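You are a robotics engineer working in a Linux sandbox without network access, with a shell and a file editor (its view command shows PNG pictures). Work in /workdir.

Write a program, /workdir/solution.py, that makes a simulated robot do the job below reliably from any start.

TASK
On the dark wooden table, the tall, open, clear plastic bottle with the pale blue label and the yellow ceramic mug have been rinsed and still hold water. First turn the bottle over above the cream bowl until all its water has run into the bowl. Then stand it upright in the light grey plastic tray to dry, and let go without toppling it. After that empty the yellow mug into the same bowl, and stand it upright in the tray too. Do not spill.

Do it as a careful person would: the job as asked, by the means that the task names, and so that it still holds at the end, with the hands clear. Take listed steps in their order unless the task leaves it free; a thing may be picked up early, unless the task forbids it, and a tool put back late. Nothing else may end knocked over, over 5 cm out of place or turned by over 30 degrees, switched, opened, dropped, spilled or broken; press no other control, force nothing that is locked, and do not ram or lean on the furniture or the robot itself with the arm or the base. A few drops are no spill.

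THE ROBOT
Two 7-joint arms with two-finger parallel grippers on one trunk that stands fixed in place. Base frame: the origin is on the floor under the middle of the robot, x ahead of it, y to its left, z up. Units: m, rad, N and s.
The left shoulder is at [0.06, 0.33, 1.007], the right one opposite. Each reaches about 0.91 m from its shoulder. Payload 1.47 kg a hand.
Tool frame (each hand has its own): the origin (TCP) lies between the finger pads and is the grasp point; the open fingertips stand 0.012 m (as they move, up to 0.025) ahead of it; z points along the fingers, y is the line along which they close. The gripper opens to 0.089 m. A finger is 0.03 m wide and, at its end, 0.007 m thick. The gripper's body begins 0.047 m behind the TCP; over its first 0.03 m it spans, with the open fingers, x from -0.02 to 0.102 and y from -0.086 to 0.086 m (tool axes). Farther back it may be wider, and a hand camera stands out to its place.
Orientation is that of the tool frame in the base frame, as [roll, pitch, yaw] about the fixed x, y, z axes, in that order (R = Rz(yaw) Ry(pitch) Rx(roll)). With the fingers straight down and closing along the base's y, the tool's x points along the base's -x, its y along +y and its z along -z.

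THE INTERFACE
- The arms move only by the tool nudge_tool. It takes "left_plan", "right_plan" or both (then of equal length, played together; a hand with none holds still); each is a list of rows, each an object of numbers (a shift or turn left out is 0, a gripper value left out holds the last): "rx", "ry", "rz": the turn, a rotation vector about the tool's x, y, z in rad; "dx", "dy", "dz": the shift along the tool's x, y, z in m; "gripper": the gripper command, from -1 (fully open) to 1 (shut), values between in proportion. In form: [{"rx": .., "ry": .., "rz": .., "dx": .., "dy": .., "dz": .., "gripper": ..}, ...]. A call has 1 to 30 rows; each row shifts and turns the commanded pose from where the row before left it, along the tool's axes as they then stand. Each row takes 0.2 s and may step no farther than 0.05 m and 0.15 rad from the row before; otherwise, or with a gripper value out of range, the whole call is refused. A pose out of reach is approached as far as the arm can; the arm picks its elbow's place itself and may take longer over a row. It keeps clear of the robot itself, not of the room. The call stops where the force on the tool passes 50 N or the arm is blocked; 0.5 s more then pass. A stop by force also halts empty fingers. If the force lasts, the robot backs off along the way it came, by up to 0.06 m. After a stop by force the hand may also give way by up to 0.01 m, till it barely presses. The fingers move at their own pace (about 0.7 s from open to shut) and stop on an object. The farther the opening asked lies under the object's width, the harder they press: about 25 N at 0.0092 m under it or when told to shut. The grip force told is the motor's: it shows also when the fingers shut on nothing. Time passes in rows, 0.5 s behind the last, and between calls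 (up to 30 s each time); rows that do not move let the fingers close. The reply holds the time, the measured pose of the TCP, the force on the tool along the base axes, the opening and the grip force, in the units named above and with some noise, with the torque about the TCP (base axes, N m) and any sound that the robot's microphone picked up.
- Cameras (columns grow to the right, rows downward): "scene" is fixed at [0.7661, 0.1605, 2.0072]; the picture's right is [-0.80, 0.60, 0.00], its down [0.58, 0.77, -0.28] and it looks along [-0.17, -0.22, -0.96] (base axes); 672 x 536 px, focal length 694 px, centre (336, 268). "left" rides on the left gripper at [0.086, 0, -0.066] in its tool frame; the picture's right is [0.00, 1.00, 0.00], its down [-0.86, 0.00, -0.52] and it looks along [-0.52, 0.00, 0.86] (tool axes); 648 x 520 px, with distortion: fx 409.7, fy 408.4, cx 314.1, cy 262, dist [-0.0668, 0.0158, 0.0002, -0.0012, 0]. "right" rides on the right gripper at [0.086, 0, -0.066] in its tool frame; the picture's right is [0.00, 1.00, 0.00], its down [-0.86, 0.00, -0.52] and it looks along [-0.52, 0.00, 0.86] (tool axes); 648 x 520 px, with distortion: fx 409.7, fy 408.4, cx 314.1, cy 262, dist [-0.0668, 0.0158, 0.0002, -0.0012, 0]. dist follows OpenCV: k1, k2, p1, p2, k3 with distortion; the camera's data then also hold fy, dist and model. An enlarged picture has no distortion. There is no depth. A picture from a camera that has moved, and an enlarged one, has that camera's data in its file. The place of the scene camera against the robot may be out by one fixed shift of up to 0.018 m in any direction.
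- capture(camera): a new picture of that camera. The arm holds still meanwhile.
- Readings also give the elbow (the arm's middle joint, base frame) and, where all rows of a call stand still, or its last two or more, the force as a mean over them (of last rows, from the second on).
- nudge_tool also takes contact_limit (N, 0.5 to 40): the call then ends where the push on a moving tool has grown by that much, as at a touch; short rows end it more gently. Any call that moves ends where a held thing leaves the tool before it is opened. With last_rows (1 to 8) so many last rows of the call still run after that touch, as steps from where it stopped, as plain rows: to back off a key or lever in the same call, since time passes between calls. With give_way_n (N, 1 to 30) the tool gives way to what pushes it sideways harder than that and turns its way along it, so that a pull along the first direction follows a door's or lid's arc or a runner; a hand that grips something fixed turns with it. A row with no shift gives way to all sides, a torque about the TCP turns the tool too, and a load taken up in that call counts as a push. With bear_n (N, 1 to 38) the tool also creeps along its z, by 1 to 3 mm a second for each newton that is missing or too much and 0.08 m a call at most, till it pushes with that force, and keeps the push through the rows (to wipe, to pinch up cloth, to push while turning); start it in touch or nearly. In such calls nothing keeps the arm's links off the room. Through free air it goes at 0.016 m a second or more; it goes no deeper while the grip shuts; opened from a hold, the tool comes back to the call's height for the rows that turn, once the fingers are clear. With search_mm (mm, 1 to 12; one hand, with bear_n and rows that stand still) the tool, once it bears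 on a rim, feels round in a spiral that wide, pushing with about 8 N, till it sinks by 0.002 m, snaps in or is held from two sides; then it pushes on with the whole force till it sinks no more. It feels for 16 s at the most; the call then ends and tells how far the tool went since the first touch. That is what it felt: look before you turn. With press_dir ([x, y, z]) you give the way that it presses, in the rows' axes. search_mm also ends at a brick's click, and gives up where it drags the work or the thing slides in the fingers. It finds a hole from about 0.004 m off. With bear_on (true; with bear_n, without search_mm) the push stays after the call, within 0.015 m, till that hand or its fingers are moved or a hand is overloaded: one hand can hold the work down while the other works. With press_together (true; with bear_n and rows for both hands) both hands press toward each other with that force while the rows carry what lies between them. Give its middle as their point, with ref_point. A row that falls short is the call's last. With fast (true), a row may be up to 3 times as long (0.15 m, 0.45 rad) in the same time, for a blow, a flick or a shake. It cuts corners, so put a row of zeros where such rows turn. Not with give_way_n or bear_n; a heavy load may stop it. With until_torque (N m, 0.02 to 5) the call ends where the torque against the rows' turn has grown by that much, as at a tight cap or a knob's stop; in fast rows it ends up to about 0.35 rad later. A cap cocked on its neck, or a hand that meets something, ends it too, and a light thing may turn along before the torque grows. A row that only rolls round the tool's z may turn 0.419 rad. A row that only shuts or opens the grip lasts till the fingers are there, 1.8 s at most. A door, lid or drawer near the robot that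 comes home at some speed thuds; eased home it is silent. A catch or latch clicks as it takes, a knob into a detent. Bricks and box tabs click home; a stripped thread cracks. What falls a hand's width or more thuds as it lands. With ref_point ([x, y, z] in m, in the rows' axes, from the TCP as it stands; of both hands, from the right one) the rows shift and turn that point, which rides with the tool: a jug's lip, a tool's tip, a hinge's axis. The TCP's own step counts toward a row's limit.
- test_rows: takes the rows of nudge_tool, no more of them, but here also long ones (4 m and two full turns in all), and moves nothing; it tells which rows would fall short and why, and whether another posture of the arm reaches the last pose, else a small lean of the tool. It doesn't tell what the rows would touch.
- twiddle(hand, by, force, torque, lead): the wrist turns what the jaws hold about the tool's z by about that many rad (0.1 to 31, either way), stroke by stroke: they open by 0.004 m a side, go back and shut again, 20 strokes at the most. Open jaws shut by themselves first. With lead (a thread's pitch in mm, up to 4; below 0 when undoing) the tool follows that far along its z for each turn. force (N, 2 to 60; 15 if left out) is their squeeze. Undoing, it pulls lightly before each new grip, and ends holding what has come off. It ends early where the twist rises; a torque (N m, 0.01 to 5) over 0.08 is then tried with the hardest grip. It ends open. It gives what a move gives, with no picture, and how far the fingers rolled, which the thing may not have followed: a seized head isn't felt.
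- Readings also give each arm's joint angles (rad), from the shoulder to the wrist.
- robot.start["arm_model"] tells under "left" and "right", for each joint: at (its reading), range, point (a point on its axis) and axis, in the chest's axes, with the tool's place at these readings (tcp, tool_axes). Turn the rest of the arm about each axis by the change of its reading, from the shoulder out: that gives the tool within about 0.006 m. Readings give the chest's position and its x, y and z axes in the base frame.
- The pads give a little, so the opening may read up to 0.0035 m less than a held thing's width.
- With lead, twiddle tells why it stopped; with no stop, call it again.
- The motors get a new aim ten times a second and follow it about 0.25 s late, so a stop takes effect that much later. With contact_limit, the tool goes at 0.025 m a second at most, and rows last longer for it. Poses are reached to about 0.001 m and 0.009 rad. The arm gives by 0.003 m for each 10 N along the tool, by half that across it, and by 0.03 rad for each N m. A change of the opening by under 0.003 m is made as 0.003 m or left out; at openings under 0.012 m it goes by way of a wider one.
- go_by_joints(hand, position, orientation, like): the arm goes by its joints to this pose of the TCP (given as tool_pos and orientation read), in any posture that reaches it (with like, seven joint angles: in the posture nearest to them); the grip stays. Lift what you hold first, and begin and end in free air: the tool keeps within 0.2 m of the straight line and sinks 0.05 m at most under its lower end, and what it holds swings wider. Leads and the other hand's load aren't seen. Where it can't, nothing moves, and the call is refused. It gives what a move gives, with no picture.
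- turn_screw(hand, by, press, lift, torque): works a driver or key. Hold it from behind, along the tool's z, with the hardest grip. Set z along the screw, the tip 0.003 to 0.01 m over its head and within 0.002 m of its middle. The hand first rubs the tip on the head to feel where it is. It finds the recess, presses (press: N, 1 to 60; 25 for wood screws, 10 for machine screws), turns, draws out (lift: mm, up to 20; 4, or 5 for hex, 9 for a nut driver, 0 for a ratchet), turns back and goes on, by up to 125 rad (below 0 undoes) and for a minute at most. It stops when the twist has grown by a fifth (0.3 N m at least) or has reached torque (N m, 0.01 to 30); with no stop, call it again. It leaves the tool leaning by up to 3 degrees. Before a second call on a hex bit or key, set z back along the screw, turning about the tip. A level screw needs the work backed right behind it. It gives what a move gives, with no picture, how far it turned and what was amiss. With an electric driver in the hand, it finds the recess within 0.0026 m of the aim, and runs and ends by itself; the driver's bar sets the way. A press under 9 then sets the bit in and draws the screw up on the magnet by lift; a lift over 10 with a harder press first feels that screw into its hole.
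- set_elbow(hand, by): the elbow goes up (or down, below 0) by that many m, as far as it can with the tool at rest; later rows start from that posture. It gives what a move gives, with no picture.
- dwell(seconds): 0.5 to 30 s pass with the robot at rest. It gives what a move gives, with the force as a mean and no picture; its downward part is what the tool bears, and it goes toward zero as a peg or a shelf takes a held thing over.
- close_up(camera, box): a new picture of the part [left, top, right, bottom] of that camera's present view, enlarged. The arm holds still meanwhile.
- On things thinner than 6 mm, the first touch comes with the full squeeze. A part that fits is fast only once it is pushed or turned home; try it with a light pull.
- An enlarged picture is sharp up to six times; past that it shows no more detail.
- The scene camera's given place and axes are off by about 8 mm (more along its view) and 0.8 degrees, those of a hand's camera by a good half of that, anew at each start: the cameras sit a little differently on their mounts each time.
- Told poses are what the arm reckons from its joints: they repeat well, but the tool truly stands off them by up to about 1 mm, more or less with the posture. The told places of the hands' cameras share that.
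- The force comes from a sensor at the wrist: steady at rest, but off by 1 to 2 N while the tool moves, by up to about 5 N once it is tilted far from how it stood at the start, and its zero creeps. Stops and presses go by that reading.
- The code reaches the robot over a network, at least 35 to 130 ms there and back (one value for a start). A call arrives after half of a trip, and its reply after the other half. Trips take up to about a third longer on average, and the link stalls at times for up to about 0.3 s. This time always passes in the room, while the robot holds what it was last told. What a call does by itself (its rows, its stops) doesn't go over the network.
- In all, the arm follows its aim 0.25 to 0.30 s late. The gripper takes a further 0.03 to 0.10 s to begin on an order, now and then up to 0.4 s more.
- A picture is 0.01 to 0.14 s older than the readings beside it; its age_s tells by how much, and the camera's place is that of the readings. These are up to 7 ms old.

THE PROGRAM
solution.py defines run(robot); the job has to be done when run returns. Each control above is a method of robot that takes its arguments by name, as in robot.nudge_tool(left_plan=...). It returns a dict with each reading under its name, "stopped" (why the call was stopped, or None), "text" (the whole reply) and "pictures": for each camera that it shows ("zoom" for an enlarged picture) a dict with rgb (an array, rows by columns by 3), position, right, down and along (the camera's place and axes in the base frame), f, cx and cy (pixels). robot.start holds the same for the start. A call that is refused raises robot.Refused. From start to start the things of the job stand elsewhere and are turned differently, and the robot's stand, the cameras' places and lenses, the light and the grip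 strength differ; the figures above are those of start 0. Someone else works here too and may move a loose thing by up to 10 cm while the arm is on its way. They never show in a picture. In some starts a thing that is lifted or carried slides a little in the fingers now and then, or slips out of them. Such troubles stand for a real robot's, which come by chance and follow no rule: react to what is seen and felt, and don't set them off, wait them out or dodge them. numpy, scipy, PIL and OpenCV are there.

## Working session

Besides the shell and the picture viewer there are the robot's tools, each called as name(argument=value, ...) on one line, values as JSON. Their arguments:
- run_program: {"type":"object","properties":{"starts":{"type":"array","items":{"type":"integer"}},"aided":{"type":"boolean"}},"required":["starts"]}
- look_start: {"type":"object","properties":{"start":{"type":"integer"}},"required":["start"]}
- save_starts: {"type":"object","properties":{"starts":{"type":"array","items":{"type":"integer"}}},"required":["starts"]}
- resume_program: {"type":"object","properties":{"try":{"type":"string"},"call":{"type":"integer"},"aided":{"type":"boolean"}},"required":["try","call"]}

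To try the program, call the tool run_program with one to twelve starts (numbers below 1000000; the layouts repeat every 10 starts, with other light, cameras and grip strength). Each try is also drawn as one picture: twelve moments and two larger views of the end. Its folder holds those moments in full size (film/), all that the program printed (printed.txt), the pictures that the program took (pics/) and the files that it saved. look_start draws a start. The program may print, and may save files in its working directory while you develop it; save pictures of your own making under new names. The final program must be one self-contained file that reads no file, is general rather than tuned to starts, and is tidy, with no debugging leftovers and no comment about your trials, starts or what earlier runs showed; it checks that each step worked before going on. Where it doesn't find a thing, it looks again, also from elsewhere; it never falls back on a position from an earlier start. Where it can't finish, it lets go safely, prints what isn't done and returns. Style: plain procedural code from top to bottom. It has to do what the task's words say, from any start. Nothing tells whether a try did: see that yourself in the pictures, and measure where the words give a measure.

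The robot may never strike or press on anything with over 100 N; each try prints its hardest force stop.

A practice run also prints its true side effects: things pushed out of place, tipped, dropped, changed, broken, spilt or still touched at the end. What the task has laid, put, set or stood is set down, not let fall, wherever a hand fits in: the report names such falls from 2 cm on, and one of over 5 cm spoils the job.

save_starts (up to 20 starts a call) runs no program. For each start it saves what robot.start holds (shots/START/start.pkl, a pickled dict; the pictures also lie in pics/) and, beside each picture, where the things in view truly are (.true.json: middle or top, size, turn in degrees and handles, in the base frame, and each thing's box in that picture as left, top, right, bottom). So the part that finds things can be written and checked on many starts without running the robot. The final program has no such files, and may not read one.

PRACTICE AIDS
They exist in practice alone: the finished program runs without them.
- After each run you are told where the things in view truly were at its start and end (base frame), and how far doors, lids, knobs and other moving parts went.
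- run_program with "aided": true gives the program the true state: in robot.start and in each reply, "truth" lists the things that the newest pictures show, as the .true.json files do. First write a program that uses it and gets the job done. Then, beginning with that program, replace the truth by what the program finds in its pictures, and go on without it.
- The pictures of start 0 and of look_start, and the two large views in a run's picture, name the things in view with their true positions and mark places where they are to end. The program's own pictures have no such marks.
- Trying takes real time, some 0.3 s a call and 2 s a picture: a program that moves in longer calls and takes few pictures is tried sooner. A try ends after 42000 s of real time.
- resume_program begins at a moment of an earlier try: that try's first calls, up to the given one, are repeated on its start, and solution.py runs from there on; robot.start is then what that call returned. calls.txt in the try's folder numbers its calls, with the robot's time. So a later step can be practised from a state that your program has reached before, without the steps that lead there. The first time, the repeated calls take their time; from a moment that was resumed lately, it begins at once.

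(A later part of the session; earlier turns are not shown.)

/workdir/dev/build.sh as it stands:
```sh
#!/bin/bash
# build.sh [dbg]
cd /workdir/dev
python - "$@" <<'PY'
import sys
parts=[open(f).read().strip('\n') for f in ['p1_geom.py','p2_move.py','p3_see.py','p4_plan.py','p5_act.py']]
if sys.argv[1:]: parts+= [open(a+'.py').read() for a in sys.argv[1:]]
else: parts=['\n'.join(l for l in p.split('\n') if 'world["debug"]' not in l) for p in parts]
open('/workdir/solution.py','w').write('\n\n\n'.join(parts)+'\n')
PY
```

```bash
cd /workdir/dev && cat p3_see.py
```

```text
# ---------------------------------------------------------------- seeing

# Weights on the logarithms of red, green and blue that take the wood to 0 and a thing to about 1.
COLOUR = {"bottle": (-2.2, 0.0, 2.2), "mug": (-0.3, 1.5, -1.2), "bowl": (-0.4, 0.3, 1.0), "tray": (-0.9, 0.2, 1.2)}
REACH_AREA = ((0.36, 0.96), (-0.6, 0.6))


def project(view, points):
    local = (points - view["pose"][:3, 3]) @ view["pose"][:3, :3]
    return local[..., :2] / np.maximum(local[..., 2:], 0.005) * np.diag(view["lens"])[:2] + view["lens"][:2, 2]


def sample(image, pixels):
    """The image's values at these pixels; NaN outside it."""
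    flat = np.float32(pixels.reshape(-1, pixels.shape[-2], 2))
    values = cv2.remap(image, flat, None, cv2.INTER_LINEAR, borderValue=(np.nan,) * 3)
    return values.reshape(pixels.shape[:-1] + image.shape[2:])


def shadow_of(view, parts):
    """The pixels that convex parts cover."""
    mask = np.zeros(view["rgb"].shape[:2], np.uint8)
    for part in parts:
        ahead = part[(part - view["pose"][:3, 3]) @ view["pose"][:3, 2] > 0.025]
        if len(ahead):
            cv2.fillConvexPoly(mask, cv2.convexHull(np.int32(project(view, ahead))), 1)
    return mask


def robot_parts(world, hand):
    parts = [carried(tool_pose(world, hand), part) for part in hand_parts(world["reading"][hand + "_opening"])]
    if hand in world["held"]:
        parts.append(carried(tool_pose(world, hand) @ world["hold"], vessel_points(world["held"][hand])))
    return parts + [middle + radius * BALL for middle, radius in zip(*arm_balls(world["arms"][hand], joints_of(world, hand)))]


def look(world, camera):
    """A new picture without distortion. Its tint is its colour against the wood's; NaN where the robot hides it."""
    picture = world["robot"].capture(camera=camera)["pictures"][camera]
    lens = np.array([[picture["f"], 0, picture["cx"]], [0, picture.get("fy", picture["f"]), picture["cy"]], [0, 0, 1]])
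    told = frame(picture["position"], np.column_stack([picture[axis] for axis in ("right", "down", "along")]))
    rgb = cv2.undistort(picture["rgb"], lens, np.array(picture.get("dist", np.zeros(5)), float))
    view = {"camera": camera, "rgb": rgb, "lens": lens, "told": told, "pose": told @ world["mount"][camera]}
    tint = cv2.GaussianBlur(np.log(np.float32(rgb) + 8), (0, 0), 0.7)
    hidden = shadow_of(view, robot_parts(world, "left") + robot_parts(world, "right"))
    tint[cv2.dilate(hidden, np.ones((11, 11), np.uint8)) > 0] = np.nan
    if camera not in world["wood"]:
        table = spots_in((0.55, 0.9), (-0.35, 0.4), 0.01)
        world["wood"][camera] = np.nanmedian(sample(tint, project(view, table)), 0)
    view["tint"] = tint - world["wood"][camera]
    for _ in range(2):
        wood = view["tint"][bare_wood(view)]
        if len(wood) > 15000:
            view["tint"] -= np.median(wood[::7], 0)
    return view


def bare_wood(view):
    tint = cv2.GaussianBlur(view["tint"], (0, 0), 1.5)
    light = tint.mean(2)
    return (np.abs(tint - light[..., None]).max(2) < 0.11) & (np.abs(light) < 0.45)


def spots_in(x_span, y_span, step):
    return np.stack(np.meshgrid(np.arange(*x_span, step), np.arange(*y_span, step), TABLE_Z), -1).reshape(-1, 3)


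def body_points(name):
    """Points whose convex hull is a thing's outline."""
    if name == "tray":
        rim = circle(TRAY_CORNER, TRAY_HEIGHT, 16) @ turn(UP * np.pi / 16)
        rim[:, :2] += np.sign(rim[:, :2]) * (TRAY_HALF - TRAY_CORNER)
        return np.vstack([rim, rim - 0.003 * UP, rim * [*(1 - TRAY_TAPER / TRAY_HALF), 0]])
    profile = PROFILE[name][:-1] if name == "bottle" else PROFILE[name]
    return np.vstack([circle(radius, height, 48) for radius, height in profile])


def outline(view, body, pose, count):
    """Evenly spread points of a convex body that lie on its outline, and the outline's normals there."""
    pixels = project(view, carried(pose, body))
    hull = cv2.convexHull(np.float32(pixels), returnPoints=False)[:, 0]
    edges = pixels[np.roll(hull, -1)] - pixels[hull]
    lengths = np.linalg.norm(edges, axis=1)
    ends = np.cumsum(lengths)
    along = (np.arange(count) + 0.5) / count * ends[-1]
    edge = np.searchsorted(ends, along)
    share = ((ends[edge] - along) / lengths[edge])[:, None]
    points = share * body[hull[edge]] + (1 - share) * body[np.roll(hull, -1)[edge]]
    return points, edges[edge, ::-1] * [1, -1] / lengths[edge, None]


def pixels_per_metre(view, points):
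    return view["lens"][0, 0] / np.maximum((points - view["pose"][:3, 3]) @ view["pose"][:3, 2], 0.02)


def outline_score(view, shade, points, normals, gap):
    """How well outlines (one in each row of points) part a thing's colour from its surroundings."""
    pixels = project(view, points)
    offset = (1 + gap * pixels_per_metre(view, points))[..., None] * normals
    inside, outside = sample(shade, pixels - offset), sample(shade, pixels + offset)
    step = np.minimum(np.clip(inside - outside, -0.3, 0.6), inside)
    return np.nansum(step, -1) / np.maximum(np.isfinite(step).sum(-1), 0.7 * len(normals))


def edge_offsets(shade, pixels, normals, reach):
    """How far along each normal the shade falls off, and by how much."""
    offsets = np.arange(-np.ceil(reach) - 2, np.ceil(reach) + 2.1, 0.25)
    profile = sample(shade, pixels[:, None] + offsets[:, None] * normals[:, None])
    fall, offsets = profile[:, :-12] - profile[:, 12:], offsets[6:-6]
    best = np.argmax(np.nan_to_num(fall) * np.exp(-0.5 * (offsets / reach) ** 2), 1)
    weights = np.maximum(np.nan_to_num(fall), 1e-3) ** 3 * (np.abs(offsets - offsets[best, None]) < 1.6)
    strength = np.where(np.isfinite(profile).all(1), fall[np.arange(len(best)), best], np.nan)
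    return weights @ offsets / weights.sum(1), strength


def fit_outline(view, shade, contour, pose, freedom, reach):
    """Fit a pose to the edges in a picture.

    contour gives the outline for a pose; each row of freedom is a shift and a turn, in the thing's own
    axes, that it may make. Returns the pose, the share of the outline in view and the share of that on an edge.
    """
    def moved(amounts):
        return pose @ frame((amounts @ freedom)[:3], turn((amounts @ freedom)[3:]))

    amounts = np.zeros(len(freedom))
    for span in (reach, reach / 2, reach / 3, 0.0):
        points, normals = contour(moved(amounts))
        placed = carried(moved(amounts), points)
        pixels, scale = project(view, placed), np.median(pixels_per_metre(view, placed))
        offsets, strength = edge_offsets(shade, pixels, normals, 2 + span * scale)
        weight = np.clip(np.nan_to_num(strength) / 0.3, 0, 1) * (strength > 0.08)
        edges = pixels + offsets[:, None] * normals

        def misses(amounts):
            return weight * ((project(view, carried(moved(amounts), points)) - edges) * normals).sum(1)

        amounts = least_squares(lambda amounts: np.append(misses(amounts), 0.3 * amounts), amounts,
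                                loss="cauchy", f_scale=0.7 + span * scale / 4, max_nfev=12).x
    on_edge = (weight > 0) & (np.abs(misses(amounts)) < weight * (0.9 + 0.0005 * scale))
    in_view = np.isfinite(strength)
    return moved(amounts), in_view.mean(), on_edge.sum() / max(in_view.sum(), 1)


def calibrate_hand_camera(world, hand, views):
    """Work out how the camera really sits on its mount, from where the open fingers show."""
    view, tool = views[-1], tool_pose(world, hand)
    brightest = np.max([np.float32(other["rgb"]) for other in views], 0).mean(2)
    shade = 0.5 + 2 * (world["wood"][hand].mean() - cv2.GaussianBlur(np.log(brightest + 8), (0, 0), 0.7))
    inner = world["reading"][hand + "_opening"] / 2
    pad = box((-0.015, 0.015), (inner, inner + 0.007), (-0.03, 0.012), step=0.05)

    def contour(pose):
        points, normals = map(np.vstack, zip(*[outline(view, pad * [1, side, 1], pose, 90) for side in (-1, 1)]))
        tips = points[:, 2] > np.where(points[:, 0] > 0, -0.003, -0.016)
        return points[tips], normals[tips]

    shifts = np.mgrid[-12:13, -12:13, -12:13].reshape(3, -1).T * 0.001
    points, normals = contour(tool)
    scores = outline_score(view, shade, carried(tool, points + shifts[:, None]), normals, 0.0005)
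    seen, _, agreement = fit_outline(view, shade, contour, tool @ frame(shifts[scores.argmax()]), 0.01 * np.eye(6)[:3], 0.001)
    if agreement > 0.5:
        world["mount"][hand] = frame((tool[:3, 3] - seen[:3, 3]) @ view["told"][:3, :3])
    for other in views:
        other["pose"] = other["told"] @ world["mount"][hand]
    return agreement


def shade_of(view, name):
    return view["tint"] @ np.float32(COLOUR[name])


def search(view, name, area, foot):
    """The likeliest places of an upright thing in an area of the table, best first."""
    shade, body, found = shade_of(view, name), body_points(name), []
    step = 0.008 if name == "tray" else 0.005
    tile = spots_in((-0.06, 0.059), (-0.06, 0.059), step) * [1, 1, 0]
    for middle in spots_in(*[(low + 0.06, high + 0.059) for low, high in area], 0.12) + (foot - TABLE_Z) * UP:
        if (middle - view["pose"][:3, 3]) @ view["pose"][:3, 2] < 0.06:
            continue
        best = []
        for pose in upright(middle, np.arange(0, np.pi, np.pi / 20) if name == "tray" else np.zeros(1)):
            points, normals = outline(view, body, pose, 48)
            scores = outline_score(view, shade, carried(pose, points) + tile[:, None], normals, 0.7 * step)
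            best.append((scores.max(), frame(tile[scores.argmax()]) @ pose))
        found.append(max(best, key=lambda entry: entry[0]))
    return [pose for score, pose in sorted(found, key=lambda entry: -entry[0])[:5] if score > 0.1]


def ring_shows(view, pose):
    """How much of the white ring round the bottle's neck shows; None if it is out of view."""
    light = view["tint"].mean(2)
    rings = np.array([circle(NECK_RING[0] + wider, NECK_RING[1], 36) for wider in np.linspace(-0.006, 0.006, 13)])
    values = sample(light, project(view, carried(pose, rings)))
    values = values[:, np.isfinite(values).all(0)]
    if values.shape[1] < 24:
        return None
    return np.mean(values[3:10].max(0) > np.maximum(values[:3].min(0), values[10:].min(0)) + 0.08)


def handle_yaw(view, pose):
    """The way that the mug's handle points; None if it does not show."""
    shade = np.clip(shade_of(view, "mug"), 0, 0.6) - 0.25
    shade[cv2.dilate(shadow_of(view, [carried(pose, body_points("mug"))]), np.ones((3, 3), np.uint8)) > 0] = np.nan
    bow = np.vstack([np.linspace([a[0], 0, a[1]], [b[0], 0, b[1]], 6) for a, b in zip(HANDLE, HANDLE[1:])])
    bow += 0.004 * (np.array([0.055, 0, 0.055]) - bow) / 0.03
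    yaws = np.radians(np.arange(-180, 180, 2.0))
    scores = np.nansum(sample(shade, project(view, carried(upright(pose[:3, 3], yaws), bow))), 1) / len(bow)
    best = yaws[scores.argmax()]
    weights = np.maximum(scores - 0.6 * scores.max(), 0) * (np.abs(wrapped(yaws - best)) < 0.5)
    return best + weights @ wrapped(yaws - best) / weights.sum() if scores.max() > 0.06 else None


def recognise(view, name, guess):
    """Fit a thing near a guessed pose. Returns how sure the fit is (0 to 1) and the pose."""
    body = body_points(name)
    freedom = np.diag([0.02, 0.02, 0, 0, 0, 0.2])[[0, 1, 5] if name == "tray" else [0, 1]]
    pose, in_view, agreement = fit_outline(view, shade_of(view, name), lambda pose: outline(view, body, pose, 120),
                                           guess, freedom, 0.006)
    points = outline(view, body, pose, 60)[0]
    inner = 0.88 * points + 0.12 * points.mean(0)
    filled = np.mean(sample(shade_of(view, name), project(view, carried(pose, inner))) > 0.4) / max(in_view, 0.01)
    sure = agreement * min(1.0, in_view / 0.6) * min(1.0, filled / 0.85)
    ring = ring_shows(view, pose) if name == "bottle" else None
    return sure * (1.0 if ring is None else min(1.0, 0.4 + ring)), pose


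def raised_points(views):
    """Points of whatever stands up from the table, by matching the last view with the others, level by level."""
    view, shape = views[-1], views[-1]["rgb"].shape[:2]
    eye, to_ray = view["pose"][:3, 3], view["pose"][:3, :3] @ np.linalg.inv(view["lens"])
    depths = 1 / np.linspace(1 / (eye[2] + 0.1), 1 / 0.17, 100)
    images = [other["tint"] - 0.7 * cv2.GaussianBlur(np.nan_to_num(other["tint"]), (0, 0), 6) for other in views]
    costs = np.empty((len(depths),) + shape, np.float32)
    for level, depth in enumerate(depths):
        misfits = []
        for other, image in zip(views[:-1], images):
            across = np.eye(3) - np.outer(eye - other["pose"][:3, 3], UP) / depth
            warp = other["lens"] @ other["pose"][:3, :3].T @ across @ to_ray
            warped = cv2.warpPerspective(image, warp, shape[::-1], flags=cv2.INTER_LINEAR | cv2.WARP_INVERSE_MAP,
                                         borderValue=(np.nan,) * 3)
            misfit = cv2.transform(np.fmin(np.abs(warped - images[-1]), 0.25), np.full((1, 3), 1 / 3))
            misfits.append(cv2.blur(misfit, (11, 11)))
        costs[level] = np.mean(np.sort(misfits, 0)[:-1], 0)
    heights, best, least = eye[2] - depths, costs.argmin(0), costs.min(0)
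    rival = np.where(np.abs(np.arange(len(depths))[:, None, None] - best) > 6, costs, 1).min(0)
    flat = costs[heights < TABLE_Z + 0.008].min(0)
    sure = (np.minimum(flat, rival) > 1.25 * least + 0.006) & (least < 0.06) & (heights[best] > TABLE_Z + 0.015)
    levels = np.int16(np.where(sure, best, -1))
    cv2.filterSpeckles(levels, -1, 120, 1)
    rows, columns = np.nonzero(levels >= 0)
    rays = np.column_stack([columns, rows, np.ones(len(rows))]) @ to_ray.T
    return eye - rays * (depths[best[rows, columns]] / rays[:, 2])[:, None]




def sightings(world, view, name, area):
    """Fits of a thing in one view, best first: at its last known place, else anywhere in an area."""
    others = [carried(pose, vessel_points(other)) for other, pose in world["things"].items()
              if other in GRIP and name not in GRIP and other not in world["held"].values()]
    view = dict(view, tint=np.where(shadow_of(view, others)[..., None], np.nan, view["tint"]))
    known = world["things"].get(name)
    fits = [] if known is None else [recognise(view, name, known)]
    if not fits or fits[0][0] < 0.7:
        fits += [recognise(view, name, guess) for guess in search(view, name, area, TABLE_Z)]
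    return sorted(fits, key=lambda fit: -fit[0])


def agreed_place(world, views, name, area):
    """The place of a thing that the views together are surest of, or None. Near cameras count most."""
    fits = [(*fit, view) for view in views for fit in sightings(world, view, name, area)[:1] if fit[0] > 0.45]
    groups = [[other for other in fits if apart(other[1], fit[1]) < 0.035] for fit in fits]
    group = max(groups, key=lambda group: sum(fit[0] for fit in group), default=[])
    if sum(fit[0] for fit in group) < 0.55:
        return None
    weights = [sure ** 2 / np.linalg.norm(view["pose"][:3, 3] - pose[:3, 3]) ** 4 for sure, pose, view in group]
    position = np.average([fit[1][:3, 3] for fit in group], 0, weights)
    yaw = heading(group[np.argmax(weights)][1][:3, 0])
    if name == "mug":
        yaws = [handle_yaw(view, pose) for _, pose, view in group]
        yaw = next((yaw for yaw in yaws if yaw is not None), None)
        if yaw is None and name in world["things"] and apart(world["things"][name], frame(position)) < 0.02:
            yaw = heading(world["things"][name][:3, 0])
    return None if yaw is None else upright(position, yaw)


def calibrate_scene_camera(world, view):
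    """Shift and turn the scene camera a little, so that it sees the things where the hands' cameras do."""
    fits = {name: sightings(world, view, name, REACH_AREA)[:1] for name in world["things"]}
    pairs = [(fit[1], world["things"][name], body_points(name).mean(0)) for name in fits for fit in fits[name]
             if fit[0] > 0.5 and apart(fit[1], world["things"][name]) < 0.045]
    seen, placed = (np.reshape([carried(pair[i], pair[2][None]) for pair in pairs], (-1, 3)) for i in (0, 1))

    def mount(amounts):
        return frame(0.012 * amounts[:3], turn(0.012 * amounts[3:]))

    def misses(amounts):
        return np.append((project(dict(view, pose=view["told"] @ mount(amounts)), placed) - project(view, seen)) / 2, amounts)

    world["mount"]["scene"] = mount(least_squares(misses, np.zeros(6)).x)
    view["pose"] = view["told"] @ world["mount"]["scene"]
```

```bash
cd /workdir/dev && cat p4_plan.py
```

```text
# ---------------------------------------------------------------- planning

MAP_CORNER, MAP_CELL, MAP_SHAPE = np.array([-0.15, -0.9]), 0.003, (480, 600)
MAP_SPOTS = np.dstack([np.dstack(np.indices(MAP_SHAPE)) * MAP_CELL + MAP_CORNER, np.full(MAP_SHAPE, TABLE_Z)])
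MARGINS = (0.006, 0.012, 0.018, 0.03)
YAWS = np.radians(np.arange(-120, 121, 7.5))
STAND_OFF, CARRY = 0.10, 0.12


def cells(points):
    index = np.clip(np.int32((points[..., :2] - MAP_CORNER) / MAP_CELL + 0.5), 0, np.array(MAP_SHAPE) - 1)
    return index[..., 0], index[..., 1]


def disc(radius):
    return cv2.getStructuringElement(cv2.MORPH_ELLIPSE, (2 * round(radius / MAP_CELL) + 1,) * 2)


def map_clutter(world, series, views):
    """The heights of the other things on the table, from series of neighbouring views and from single views."""
    known = [carried(pose, body_points(name) if name == "tray" else vessel_points(name))
             for name, pose in world["things"].items()]
    points = np.vstack([raised_points(neighbours) for neighbours in series])
    for view in views:
        empty = np.uint8(bare_wood(view)) | shadow_of(view, known)
        empty = cv2.erode(cv2.dilate(empty, np.ones((5, 5))), np.ones((11, 11)), borderValue=0)
        columns, rows = np.int32(np.clip(project(view, points), 0, np.array(empty.shape[::-1]) - 1)).T
        points = points[empty[rows, columns] == 0]
    heights = np.zeros(MAP_SHAPE, np.float32)
    np.maximum.at(heights, cells(points), points[:, 2] - TABLE_Z)
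    heights[cv2.dilate(height_map(world), disc(0.015)) > 0] = 0
    world["clutter"] = cv2.dilate(cv2.morphologyEx(heights, cv2.MORPH_CLOSE, disc(0.03)), disc(0.006))


def height_map(world, without=()):
    """How high things stand over each cell of the table."""
    heights = world["clutter"]
    for name in set(world["things"]) - set(without):
        pose = world["things"][name]
        x, y = np.moveaxis((MAP_SPOTS - pose[:3, 3]) @ pose[:3, :2], 2, 0)
        if name == "tray":
            inset = np.minimum(TRAY_HALF[0] - np.abs(x), TRAY_HALF[1] - np.abs(y))
            own = np.interp(inset, [0.0, 0.01, 0.02], [TRAY_HEIGHT, TRAY_HEIGHT, TRAY_FLOOR], left=0.0)
        else:
            radius, height = np.max(PROFILE[name], 0)
            handle = (name == "mug") & (np.abs(y) < 0.008) & (x > 0) & (x < np.max(HANDLE, 0)[0])
            own = (height + pose[2, 3] - TABLE_Z) * ((np.hypot(x, y) < radius) | handle)
        heights = np.maximum(heights, np.float32(own))
    return heights


def headroom(heights, points, sideways):
    """The least height of each set of points over all that lies within some distance to their side."""
    return (points[..., 2] - TABLE_Z - cv2.dilate(heights, disc(sideways))[cells(points)]).min(-1)


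def clearance(heights, routes, body):
    """The widest margin that a body keeps from everything along each route."""
    points, room = carried(np.float32(routes), np.float32(body)), np.zeros(len(routes))
    for margin in MARGINS:
        room[headroom(heights, points, margin).min(1) > margin] = margin
    return room


def hand_points(opening):
    return np.vstack(hand_parts(opening))


def best_route(world, hand, routes, room, costs, test=True):
    """The index of the route that is cheapest, roomy and well within the arm's reach."""
    arm, heights = world["arms"][hand], height_map(world, world["held"].values())
    usable = np.flatnonzero((room > 0) & np.isfinite(costs))
    if len(usable):
        tracks, miss = rehearse(arm, joints_of(world, hand), routes[usable])
        middles, radii = arm_balls(arm, tracks)
        arm_room = np.min([headroom(heights, middles[:, :, i], radius + 0.01) - radius
                           for i, radius in enumerate(radii)], 0)
        spare, steps = joint_room(arm, tracks), np.abs(np.diff(tracks, axis=1)).max(2)
        total = (costs[usable] + 0.01 / room[usable] + 30 * np.maximum(0.02 - arm_room, 0) + 0.1 / np.maximum(spare, 0.01)
                 + (steps ** 2).sum(1) + 0.03 * ((tracks[:, -1] - REST) ** 2).sum(1))
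        total[(miss > 0.002) | (spare < 0.08) | (arm_room < 0) | (steps.max(1) > 0.7)] = np.inf
        world["debug"] = dict(usable=usable, total=total, tracks=tracks, miss=miss, spare=spare, arm_room=arm_room, steps=steps, room=room, costs=costs)
        for index in usable[np.argsort(total)[:min(8, np.isfinite(total).sum())]]:
            rows = rows_between(np.concatenate([tool_pose(world, hand)[None], routes[index]]))
            if not test or "short" not in world["robot"].test_rows(**{hand + "_plan": rows})["text"]:
                world["debug"]["best"] = int(np.flatnonzero(usable == index)[0])
                return index
    raise OutOfReach(f"the {hand} arm has no clear way")


def rest_joints(arm, hand):
    return rehearse(arm, REST, leg(forward(arm, REST)[0], home_pose(hand), 4)[None])[0][0, -1]


def plan_home(world, hand):
    """A way from a high pose to where the hand waits, which unwinds the arm if it can."""
    arm, tool = world["arms"][hand], tool_pose(world, hand)
    unwinding = forward(arm, np.linspace(joints_of(world, hand), rest_joints(arm, hand), 25)[1:])[0]
    routes = np.stack([unwinding, at_height(unwinding, np.maximum(unwinding[:, 2, 3], tool[2, 3].clip(max=TRAVEL_Z))),
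                       leg(tool, home_pose(hand), 24)])
    room = clearance(height_map(world), routes, hand_points(FULL_OPENING))
    return routes[best_route(world, hand, routes, room, np.array([0.0, 0.0, 0.5]))]


def grip_pose(name, pose, yaw):
    height, dip, short = GRIP[name]
    return backed(level_hand(pose[:3, 3] + height * UP, yaw, dip), short)


def plan_grasp(world, hand, name, test=True):
    """The way to a spot in front of a vessel, and the heading from which to take it."""
    pose, body = world["things"][name], hand_points(FULL_OPENING)
    yaw, swoop = (grid.ravel() for grid in np.meshgrid(YAWS, [0.0, 0.08, 0.16]))
    grip = grip_pose(name, pose, yaw)
    near = backed(grip, STAND_OFF)
    routes = through(tool_pose(world, hand), (at_height(backed(near, swoop), TRAVEL_Z), 10), (near, 10),
                     (grip, 4), (raised(grip, CARRY), 4))
    room = np.minimum(clearance(height_map(world), routes[:, :20], body),
                      clearance(height_map(world, [name]), routes[:, 20:], body))
    handle_aside = np.abs(wrapped(heading(pose[:3, 0]) - yaw)) > np.radians(50)
    best = best_route(world, hand, routes, room, np.where(handle_aside & (name == "mug"), np.inf, 0.0), test)
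    return routes[best, :20], yaw[best]


def plan_pour(world, hand, name, hold):
    """The way to the bowl, and the poses that tip the vessel over its lip, as low as all things allow."""
    yaw, side = (grid.ravel() for grid in np.meshgrid(YAWS, np.radians([-105, -90, -75, -60, -45, 45, 60, 75, 90, 105])))
    tilts = np.linspace(0, FLOW[name][2], 18)
    way = upright([0, 0, 0], yaw + side)[:, None, :3, :3]
    spout = side - heading((level_hand([0, 0, 0], 0.0, GRIP[name][1]) @ hold)[:3, 0])
    radius, height = PROFILE[name][-1]
    lip = upright([0, 0, 0], spout) @ frame([radius, 0, height])
    aim = world["things"]["bowl"][:3, 3] + (PROFILE["bowl"][-1][1] + 0.015) * UP - 0.022 * way[..., 0]
    tools = frame(aim, way @ turn(np.outer(tilts, [0, 1, 0]))) @ np.linalg.inv(hold @ lip)[:, None]

    heights = height_map(world, [name])
    body = np.vstack([hand_points(world["reading"][hand + "_opening"]), carried(hold, vessel_points(name))])
    lift = np.maximum(0.01 - headroom(heights, carried(np.float32(tools), np.float32(body)), 0.012), 0)
    lift += np.interp(tilts, [0, FLOW[name][0]], [0.05, 0])
    lift = np.maximum(lift, cv2.blur(cv2.dilate(lift, np.ones((1, 3))), (3, 1)))
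    tools = raised(tools, lift)

    ways = through(tool_pose(world, hand), (tools[:, 0], 12))
    flowing = (tilts > FLOW[name][0]) & (tilts < FLOW[name][1])
    costs = 50 * lift[:, flowing].mean(1) + 5 * lift[:, -1]
    costs[(lift[:, flowing].mean(1) > 0.07) | ((name == "mug") & (np.abs(wrapped(spout)) < 1.2))] = np.inf
    best = best_route(world, hand, np.concatenate([ways, tools], 1), clearance(heights, ways, body), costs)
    world["debug"].update(yaw=yaw[best], side=side[best], lift=lift[best])
    return ways[best], tools[best], tilts


def plan_set_down(world, hand, name, hold, spots, spot_costs):
    """The way to a pose over one of the spots, from which the vessel can be lowered and left; and where it will stand."""
    spot, yaw = (grid.ravel() for grid in np.meshgrid(np.arange(len(spots)), YAWS))
    stands = upright(spots[spot], yaw + heading((level_hand([0, 0, 0], 0.0, GRIP[name][1]) @ hold)[:3, 0]))
    heights, shape = height_map(world, [name]), carried(stands, vessel_points(name))
    elbow_room = np.zeros(len(stands))
    for margin in MARGINS:
        elbow_room[headroom(heights, shape, margin) > -0.002] = margin
    keep = np.flatnonzero(elbow_room > 0)

    start, tools = tool_pose(world, hand), stands[keep] @ np.linalg.inv(hold)
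    away = backed(tools, STAND_OFF)
    routes = through(start, (raised(tools, CARRY), 14), (tools, 4), (away, 4), (at_height(away, TRAVEL_Z), 6))
    room = np.min([elbow_room[keep], clearance(heights, routes, hand_points(FULL_OPENING)),
                   clearance(heights, routes[:, :14], carried(hold, vessel_points(name)))], 0)
    best = best_route(world, hand, routes, room, spot_costs[spot[keep]] + 0.01 / elbow_room[keep])
    world["debug"].update(yaw=yaw[keep][best], spot=spot[keep][best])
    return routes[best, :14], stands[keep[best]]


def tray_spots(world, name):
    """Spots on the tray's floor, and their costs: the first vessel leaves the end nearest to the second free."""
    tray = world["things"]["tray"]
    reach = TRAY_HALF - 0.035 - PROFILE[name][1][0]
    spots = carried(tray, np.array([[x * reach[0], y * reach[1], TRAY_FLOOR] for x in (-1, 1) for y in (-1, 0, 1)]))
    if name == "mug":
        return spots, np.zeros(len(spots))
    shoulder = world["arms"]["left" if world["things"]["mug"][1, 3] > 0 else "right"]["point"][1]
    return spots, -30 * np.linalg.norm(spots - shoulder, axis=1)
```

```bash
cd /workdir/dev && cat p5_act.py dbg.py
```

```text
# ---------------------------------------------------------------- the steps of the job

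def go_home(world, hand):
    """Take the hand to where it waits, with the elbow swung outward: from there the wrist stays high in a grasp."""
    arm = world["arms"][hand]
    move(world, hand, plan_home(world, hand), 0.2, 0.6)
    now, wanted = forward(arm, np.array([joints_of(world, hand), rest_joints(arm, hand)]))[1][:, 3, 2]
    if abs(wanted - now) > 0.005:
        world["reading"] = world["robot"].set_elbow(hand=hand, by=float(wanted - now))


def locate(world, name, first="scene"):
    """Bring a thing's place up to date, with one camera after the other, and then from other spots."""
    views, known = [], world["things"].get(name)
    area = REACH_AREA if known is None else [(middle - 0.12, middle + 0.12) for middle in known[:2, 3]]
    for camera in dict.fromkeys((first, "scene") + HANDS):
        views.append(look(world, camera))
        place = agreed_place(world, views, name, area)
        if place is not None and known is not None and apart(place, known) < 0.012:
            break
    if place is None:
        place = agreed_place(world, views, name, REACH_AREA)
    waiting = [hand for hand in HANDS if np.allclose(tool_pose(world, hand), home_pose(hand), atol=0.02)]
    for hand, swing in [(hand, swing) for swing in (0.5, -0.5) for hand in waiting]:
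        if place is None:
            move(world, hand, raised(home_pose(hand), 0.04) @ frame(rotation=turn([swing, -0.2, 0])))
            place = agreed_place(world, [look(world, hand)], name, REACH_AREA)
            move(world, hand, home_pose(hand))
    if place is None:
        raise Trouble(f"the {name} is not seen standing on the table")
    world["things"][name] = place


def survey(world):
    """Calibrate the cameras, find the things of the job and map all else that stands on the table."""
    series = []
    for hand in HANDS:
        go_home(world, hand)
    for hand in HANDS:
        series.append([])
        for shift in np.vstack([circle(0.05, 0.0, 3) @ turn([0, -0.55, 0]).T, [0, 0, 0]]):
            move(world, hand, home_pose(hand) @ frame(shift))
            series[-1].append(look(world, hand))
        calibrate_hand_camera(world, hand, series[-1])
    views = [neighbours[-1] for neighbours in series]
    for name in COLOUR:
        place = agreed_place(world, views, name, REACH_AREA)
        if place is not None:
            world["things"][name] = place
    views.append(look(world, "scene"))
    calibrate_scene_camera(world, views[-1])
    for name in set(COLOUR) - set(world["things"]):
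        locate(world, name)
    map_clutter(world, series, views)


def approach(world, hand, name, stages, camera):
    """Go toward a thing stage by stage, as long as it stays where the way was planned to."""
    planned = world["things"][name]
    for stage in stages:
        move(world, hand, stage)
        locate(world, name, camera)
        if apart(world["things"][name], planned) > 0.015 or tilt_between(world["things"][name], planned) > 0.2:
            raise Trouble(f"the {name} has been moved")


def tilt_between(pose, other):
    return 0.0


def pick_up(world, hand, name):
    way, yaw = plan_grasp(world, hand, name)
    approach(world, hand, name, (way[:10], way[10:16]), "scene")
    approach(world, hand, name, [way[16:]], hand)
    for start, end in ((STAND_OFF, 0.06), (0.06, 0.0)):
        grip = grip_pose(name, world["things"][name], yaw)
        if end:
            approach(world, hand, name, [backed(grip, np.array([start, end]))], hand)
        else:
            move(world, hand, backed(grip, np.array([start, end])), 0.07)
    set_fingers(world, hand, 1.0)
    if not grips(world, hand, name):
        raise Trouble(f"the fingers did not close on the {name}")
    world["held"][hand], world["hold"] = name, np.linalg.inv(grip) @ world["things"][name]
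    move(world, hand, raised(grip, CARRY), 0.08)


def pour(world, hand, name):
    locate(world, "bowl", OTHER[hand])
    way, poses, tilts = plan_pour(world, hand, name, world["hold"])
    early, flowing = tilts < FLOW[name][0] - 0.2, tilts < FLOW[name][1]
    approach(world, hand, "bowl", (way[:7], way[7:], poses[early]), "scene")
    move(world, hand, poses[flowing & ~early], 0.05, 0.13)
    move(world, hand, poses[~flowing], 0.08, 0.3)
    nudge(world, hand, [{}] * 15)
    world["emptied"].add(name)
    move(world, hand, poses[::-1])


def set_down(world, hand, name, place):
    """Lower the held vessel from above its place until it stands, let go and draw the hand back."""
    move(world, hand, raised(place @ np.linalg.inv(world["hold"]), 0.025), 0.08)
    lower_to_touch(world, hand, 0.06)
    world["things"][world["held"].pop(hand)] = place
    set_fingers(world, hand, -1.0)
    withdraw(world, hand)


def withdraw(world, hand):
    away = backed(tool_pose(world, hand), STAND_OFF)
    move(world, hand, away, 0.07)
    move(world, hand, at_height(away, TRAVEL_Z))
    go_home(world, hand)


def stand_in_tray(world, hand, name):
    locate(world, "tray", OTHER[hand])
    way, place = plan_set_down(world, hand, name, world["hold"], *tray_spots(world, name))
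    approach(world, hand, "tray", (way[:8], way[8:]), "scene")
    set_down(world, hand, name, place)


def bare_spots(world, camera, spots):
    view = look(world, camera)
    return spots[sample(np.float32(bare_wood(view)), project(view, spots[:, None] + circle(0.05, 0.0, 16))).min(1) > 0.5]


def hand_over(world, hand, name):
    """Stand the vessel on bare wood where the other hand can take it."""
    spots = bare_spots(world, OTHER[hand], spots_in((0.45, 0.8), (-0.15, 0.151), 0.03))
    spots = spots[cv2.dilate(height_map(world, [name]), disc(0.05))[cells(spots)] == 0]
    for spot in spots[np.argsort(np.linalg.norm(spots - [0.6, 0.0, TABLE_Z], axis=1))[:20]]:
        try:
            way, place = plan_set_down(world, hand, name, world["hold"], spot[None], np.zeros(1))
            plan_grasp(dict(world, things={**world["things"], name: place}, held={}), OTHER[hand], name, test=False)
        except OutOfReach:
            continue
        move(world, hand, way)
        return set_down(world, hand, name, place)
    raise OutOfReach(f"there is no spot at which to hand the {name} over")


def empty_and_stand(world, name):
    hands = sorted(HANDS, key=lambda hand: -OUTWARD[hand] * (world["things"][name][1, 3] - 0.03))
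    for _ in range(4):
        hand = hands[0]
        pick_up(world, hand, name)
        try:
            if name not in world["emptied"]:
                pour(world, hand, name)
            return stand_in_tray(world, hand, name)
        except OutOfReach:
            hand_over(world, hand, name)
            hands.reverse()


def run(robot):
    world = {"robot": robot, "reading": robot.start, "arms": {hand: arm_model(robot.start, hand) for hand in HANDS},
             "mount": {camera: np.eye(4) for camera in HANDS + ("scene",)}, "wood": {},
             "clutter": np.zeros(MAP_SHAPE, np.float32), "things": {}, "held": {}, "emptied": set()}
    try:
        survey(world)
        for name in ("bottle", "mug"):
            empty_and_stand(world, name)
    except Trouble as trouble:
        print("Not done:", trouble)
# ---- development wrapper
import pickle,time as _time
np.set_printoptions(precision=3,suppress=True,linewidth=200)
_KEY={'bottle':'rubbing alcohol bottle','mug':'yellow mug','bowl':'prep bowl','tray':'takeout tray'}
_D=dict(n=0,truth={},world=None,log=open('log.txt','w'))
def _p(*a): print(*a,file=_D['log'],flush=True)
def _true(name):
    t=_D['truth'].get(_KEY[name])
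    if t: return upright([t['centre'][0],t['centre'][1],t['foot_top_z'][0]],np.radians(t['yaw']))@frame([-0.0195*(name=='mug'),0,0])
class _Proxy:
    def __init__(s,r): s.r=r; s.start=r.start
    def __getattr__(s,k):
        def call(**kw):
            w=_D['world']; pred=None
            if k=='nudge_tool' and w:
                h='left' if 'left_plan' in kw else 'right'
            out=getattr(s.r,k)(**kw); _D['n']+=1
            for t in out.get('truth') or []: _D['truth'][t['name']]=t
            if k=='capture':
                cam=kw['camera']
                pickle.dump((out['pictures'][cam],out.get('truth'),{a:b for a,b in w['reading'].items() if a!='pictures'},{a:w.get(a) for a in('mount','wood','things','held','hold')}),open(f"c{_D['n']:03d}_{cam}.pkl",'wb'))
            if k=='nudge_tool':
                extra=''
                if h in w['held'] and out.get('truth'):
                    n=w['held'][h]; t=[t for t in out['truth'] if t['name']==_KEY[n]]
                    if t:
                        T=frame(out[h+'_tool_pos'],Rotation.from_euler('xyz',out[h+'_orientation']).as_matrix()); V=T@w['hold']; c=carried(V,np.array([[0.0195*(n=='mug'),0,PROFILE[n][-1][1]/2]]))[0]
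                        extra=f" inhand {(np.array(t[0]['centre'])-c)@T[:3,:3]*1000} tilt {t[0]['tilt']} vs {np.degrees(tilt_of(V)):.0f}"
                sound=[l for l in out['text'].split('\n') if 'sound' in l or 'hear' in l]
                _p(f"{_D['n']:3d} t{out['time']:.0f} {h[0]} {len(kw[h+'_plan'])} {np.array(out[h+'_tool_pos'])} q{np.round(out[h+'_joint angles'],1)} F{out[h+'_ft_force']} op {out[h+'_opening']} {out[h+'_gripper_force']}",out['stopped'] or '',extra,*sound)
            if k=='test_rows' and 'short' in out['text']: _p('   test:',out['text'][:200])
            return out
        return call
def _wrap(name,after=None):
    f=globals()[name]
    def g(*a,**k):
        if a and isinstance(a[0],dict) and 'robot' in a[0] and _D['world'] is None: _D['world']=a[0]
        t0=_time.process_time()
        try: r=f(*a,**k)
        except Trouble as e: _p(f'  !! {name}',[x for x in a if isinstance(x,str)],e); raise
        if after: after(r,_time.process_time()-t0,*a,**k)
        return r
    globals()[name]=g
def _loc(r,dt,w,name,*a,**k):
    T=_true(name); _p(f"  == {name} {w['things'][name][:3,3]} yaw {np.degrees(heading(w['things'][name][:3,0])):.0f}",'' if T is None else f"err {(w['things'][name][:2,3]-T[:2,3])*1000}",f'call {_D["n"]} {dt:.1f}s')
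def _sur(r,dt,w):
    for n in _KEY: _loc(r,dt,w,n)
    pickle.dump((w['clutter'],w['things']),open('map.pkl','wb'))
def _plan(tag):
    def f(r,dt,w,*a,**k):
        d=w['debug']; b=d['best']; i=d['usable'][b]; q=d['tracks'][b]
        _p(f"  ## {tag} {[x for x in a if isinstance(x,str)]} n{np.isfinite(d['total']).sum()} tot {d['total'][b]:.1f} room {d['room'][i]:.3f} arm {d['arm_room'][b]:.3f} spare {d['spare'][b]:.2f} step {d['steps'][b].max():.2f}",{x:np.round(np.degrees(d[x])) for x in('yaw','side') if x in d},(d['lift'][7:]*1000).astype(int) if 'lift' in d else '',f'{dt:.1f}s')
        _p('      q',*[f'{j}:{q[j].round(1)}' for j in dict(grasp=(9,19,27),pour=(11,29),set=(13,17,27),home=(23,))[tag]])
    return f
_wrap('locate',_loc); _wrap('survey',_sur); _wrap('plan_grasp',_plan('grasp')); _wrap('plan_pour',_plan('pour')); _wrap('plan_set_down',_plan('set')); _wrap('plan_home',_plan('home'))
_wrap('sightings',lambda r,dt,w,v,n,a:_p('     sight',n,v['camera'],[f"{s:.2f} {p[:2,3]}" for s,p in r[:2]]))
_wrap('calibrate_hand_camera',lambda r,dt,w,h,v:_p('  cal',h,r,w['mount'][h][:3,3]*1000))
for _n in('pick_up','pour','stand_in_tray','hand_over','set_down'): _wrap(_n,(lambda n:lambda r,dt,*a,**k:_p(f'  ** {n} done, call',_D['n']))(_n))
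_run=run
def run(robot): _run(_Proxy(robot))
```

```bash
cd /workdir/dev && ./build.sh dbg && python -c "import ast;ast.parse(open('/workdir/solution.py').read())" && ls /workdir/runs | tail
```

```text
006_start26
006_start27
006_start28
006_start29
007_start30
007_start31
008_start30
008_start31
009_start32
009_start38
```

run_program(starts=[33,35], aided=true)

```text
start 33: the program ran to its end; ended at 184 s after 102 calls; force stops 0; side effects: none; picture: runs/010_start33/film.png
truly, at the start (base frame, m): rubbing alcohol bottle middle [0.677, -0.026, 1.059], turned -109.0 degrees; prep bowl middle [0.734, -0.218, 0.978], turned -173.0 degrees; takeout tray middle [0.533, 0.22, 0.967], turned -121.0 degrees; yellow mug middle [0.57, -0.189, 0.998], turned -90.0 degrees
truly, at the end (base frame, m): rubbing alcohol bottle middle [0.568, 0.256, 1.063], turned -87.0 degrees; prep bowl middle [0.734, -0.218, 0.978], turned -173.0 degrees; takeout tray middle [0.533, 0.22, 0.967], turned -121.0 degrees; yellow mug middle [0.513, 0.176, 1.002], turned -55.0 degrees; iron heat dial middle [0.65, 0.496, 1.063], turned to 0.0 degrees (shut 0.0, open 270.0); steam iron middle [0.647, 0.494, 1.092], turned 22.0 degrees
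truly, parts that move: iron heat dial turns from 0 (shut) to 270 (open) degrees: 0 at the start, 0 to 0 on the way, 0 at the end; spray starch bottle trigger turns from 0 (shut) to 20 (open) degrees: -0 at the start, -0 to -0 on the way, -0 at the end

start 35: the program ran to its end; ended at 222 s after 124 calls; force stops 0; side effects: none; picture: runs/010_start35/film.png
truly, at the start (base frame, m): rubbing alcohol bottle middle [0.796, 0.197, 1.059], turned 72.0 degrees; prep bowl middle [0.772, -0.244, 0.978], turned 59.0 degrees; takeout tray middle [0.553, 0.135, 0.967], turned 82.0 degrees; yellow mug middle [0.62, -0.239, 0.998], turned -90.0 degrees
truly, at the end (base frame, m): rubbing alcohol bottle middle [0.578, 0.182, 1.063], turned 82.0 degrees; prep bowl middle [0.772, -0.244, 0.978], turned 59.0 degrees; takeout tray middle [0.553, 0.135, 0.967], turned 82.0 degrees; yellow mug middle [0.56, 0.079, 1.002], turned -44.0 degrees; iron heat dial middle [0.7, 0.446, 1.063], turned to 0.0 degrees (shut 0.0, open 270.0); steam iron middle [0.697, 0.444, 1.092], turned 22.0 degrees
truly, parts that move: iron heat dial turns from 0 (shut) to 270 (open) degrees: 0 at the start, 0 to 0 on the way, 0 at the end; spray starch bottle trigger turns from 0 (shut) to 20 (open) degrees: -0 at the start, -0 to -0 on the way, -0 at the end
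```

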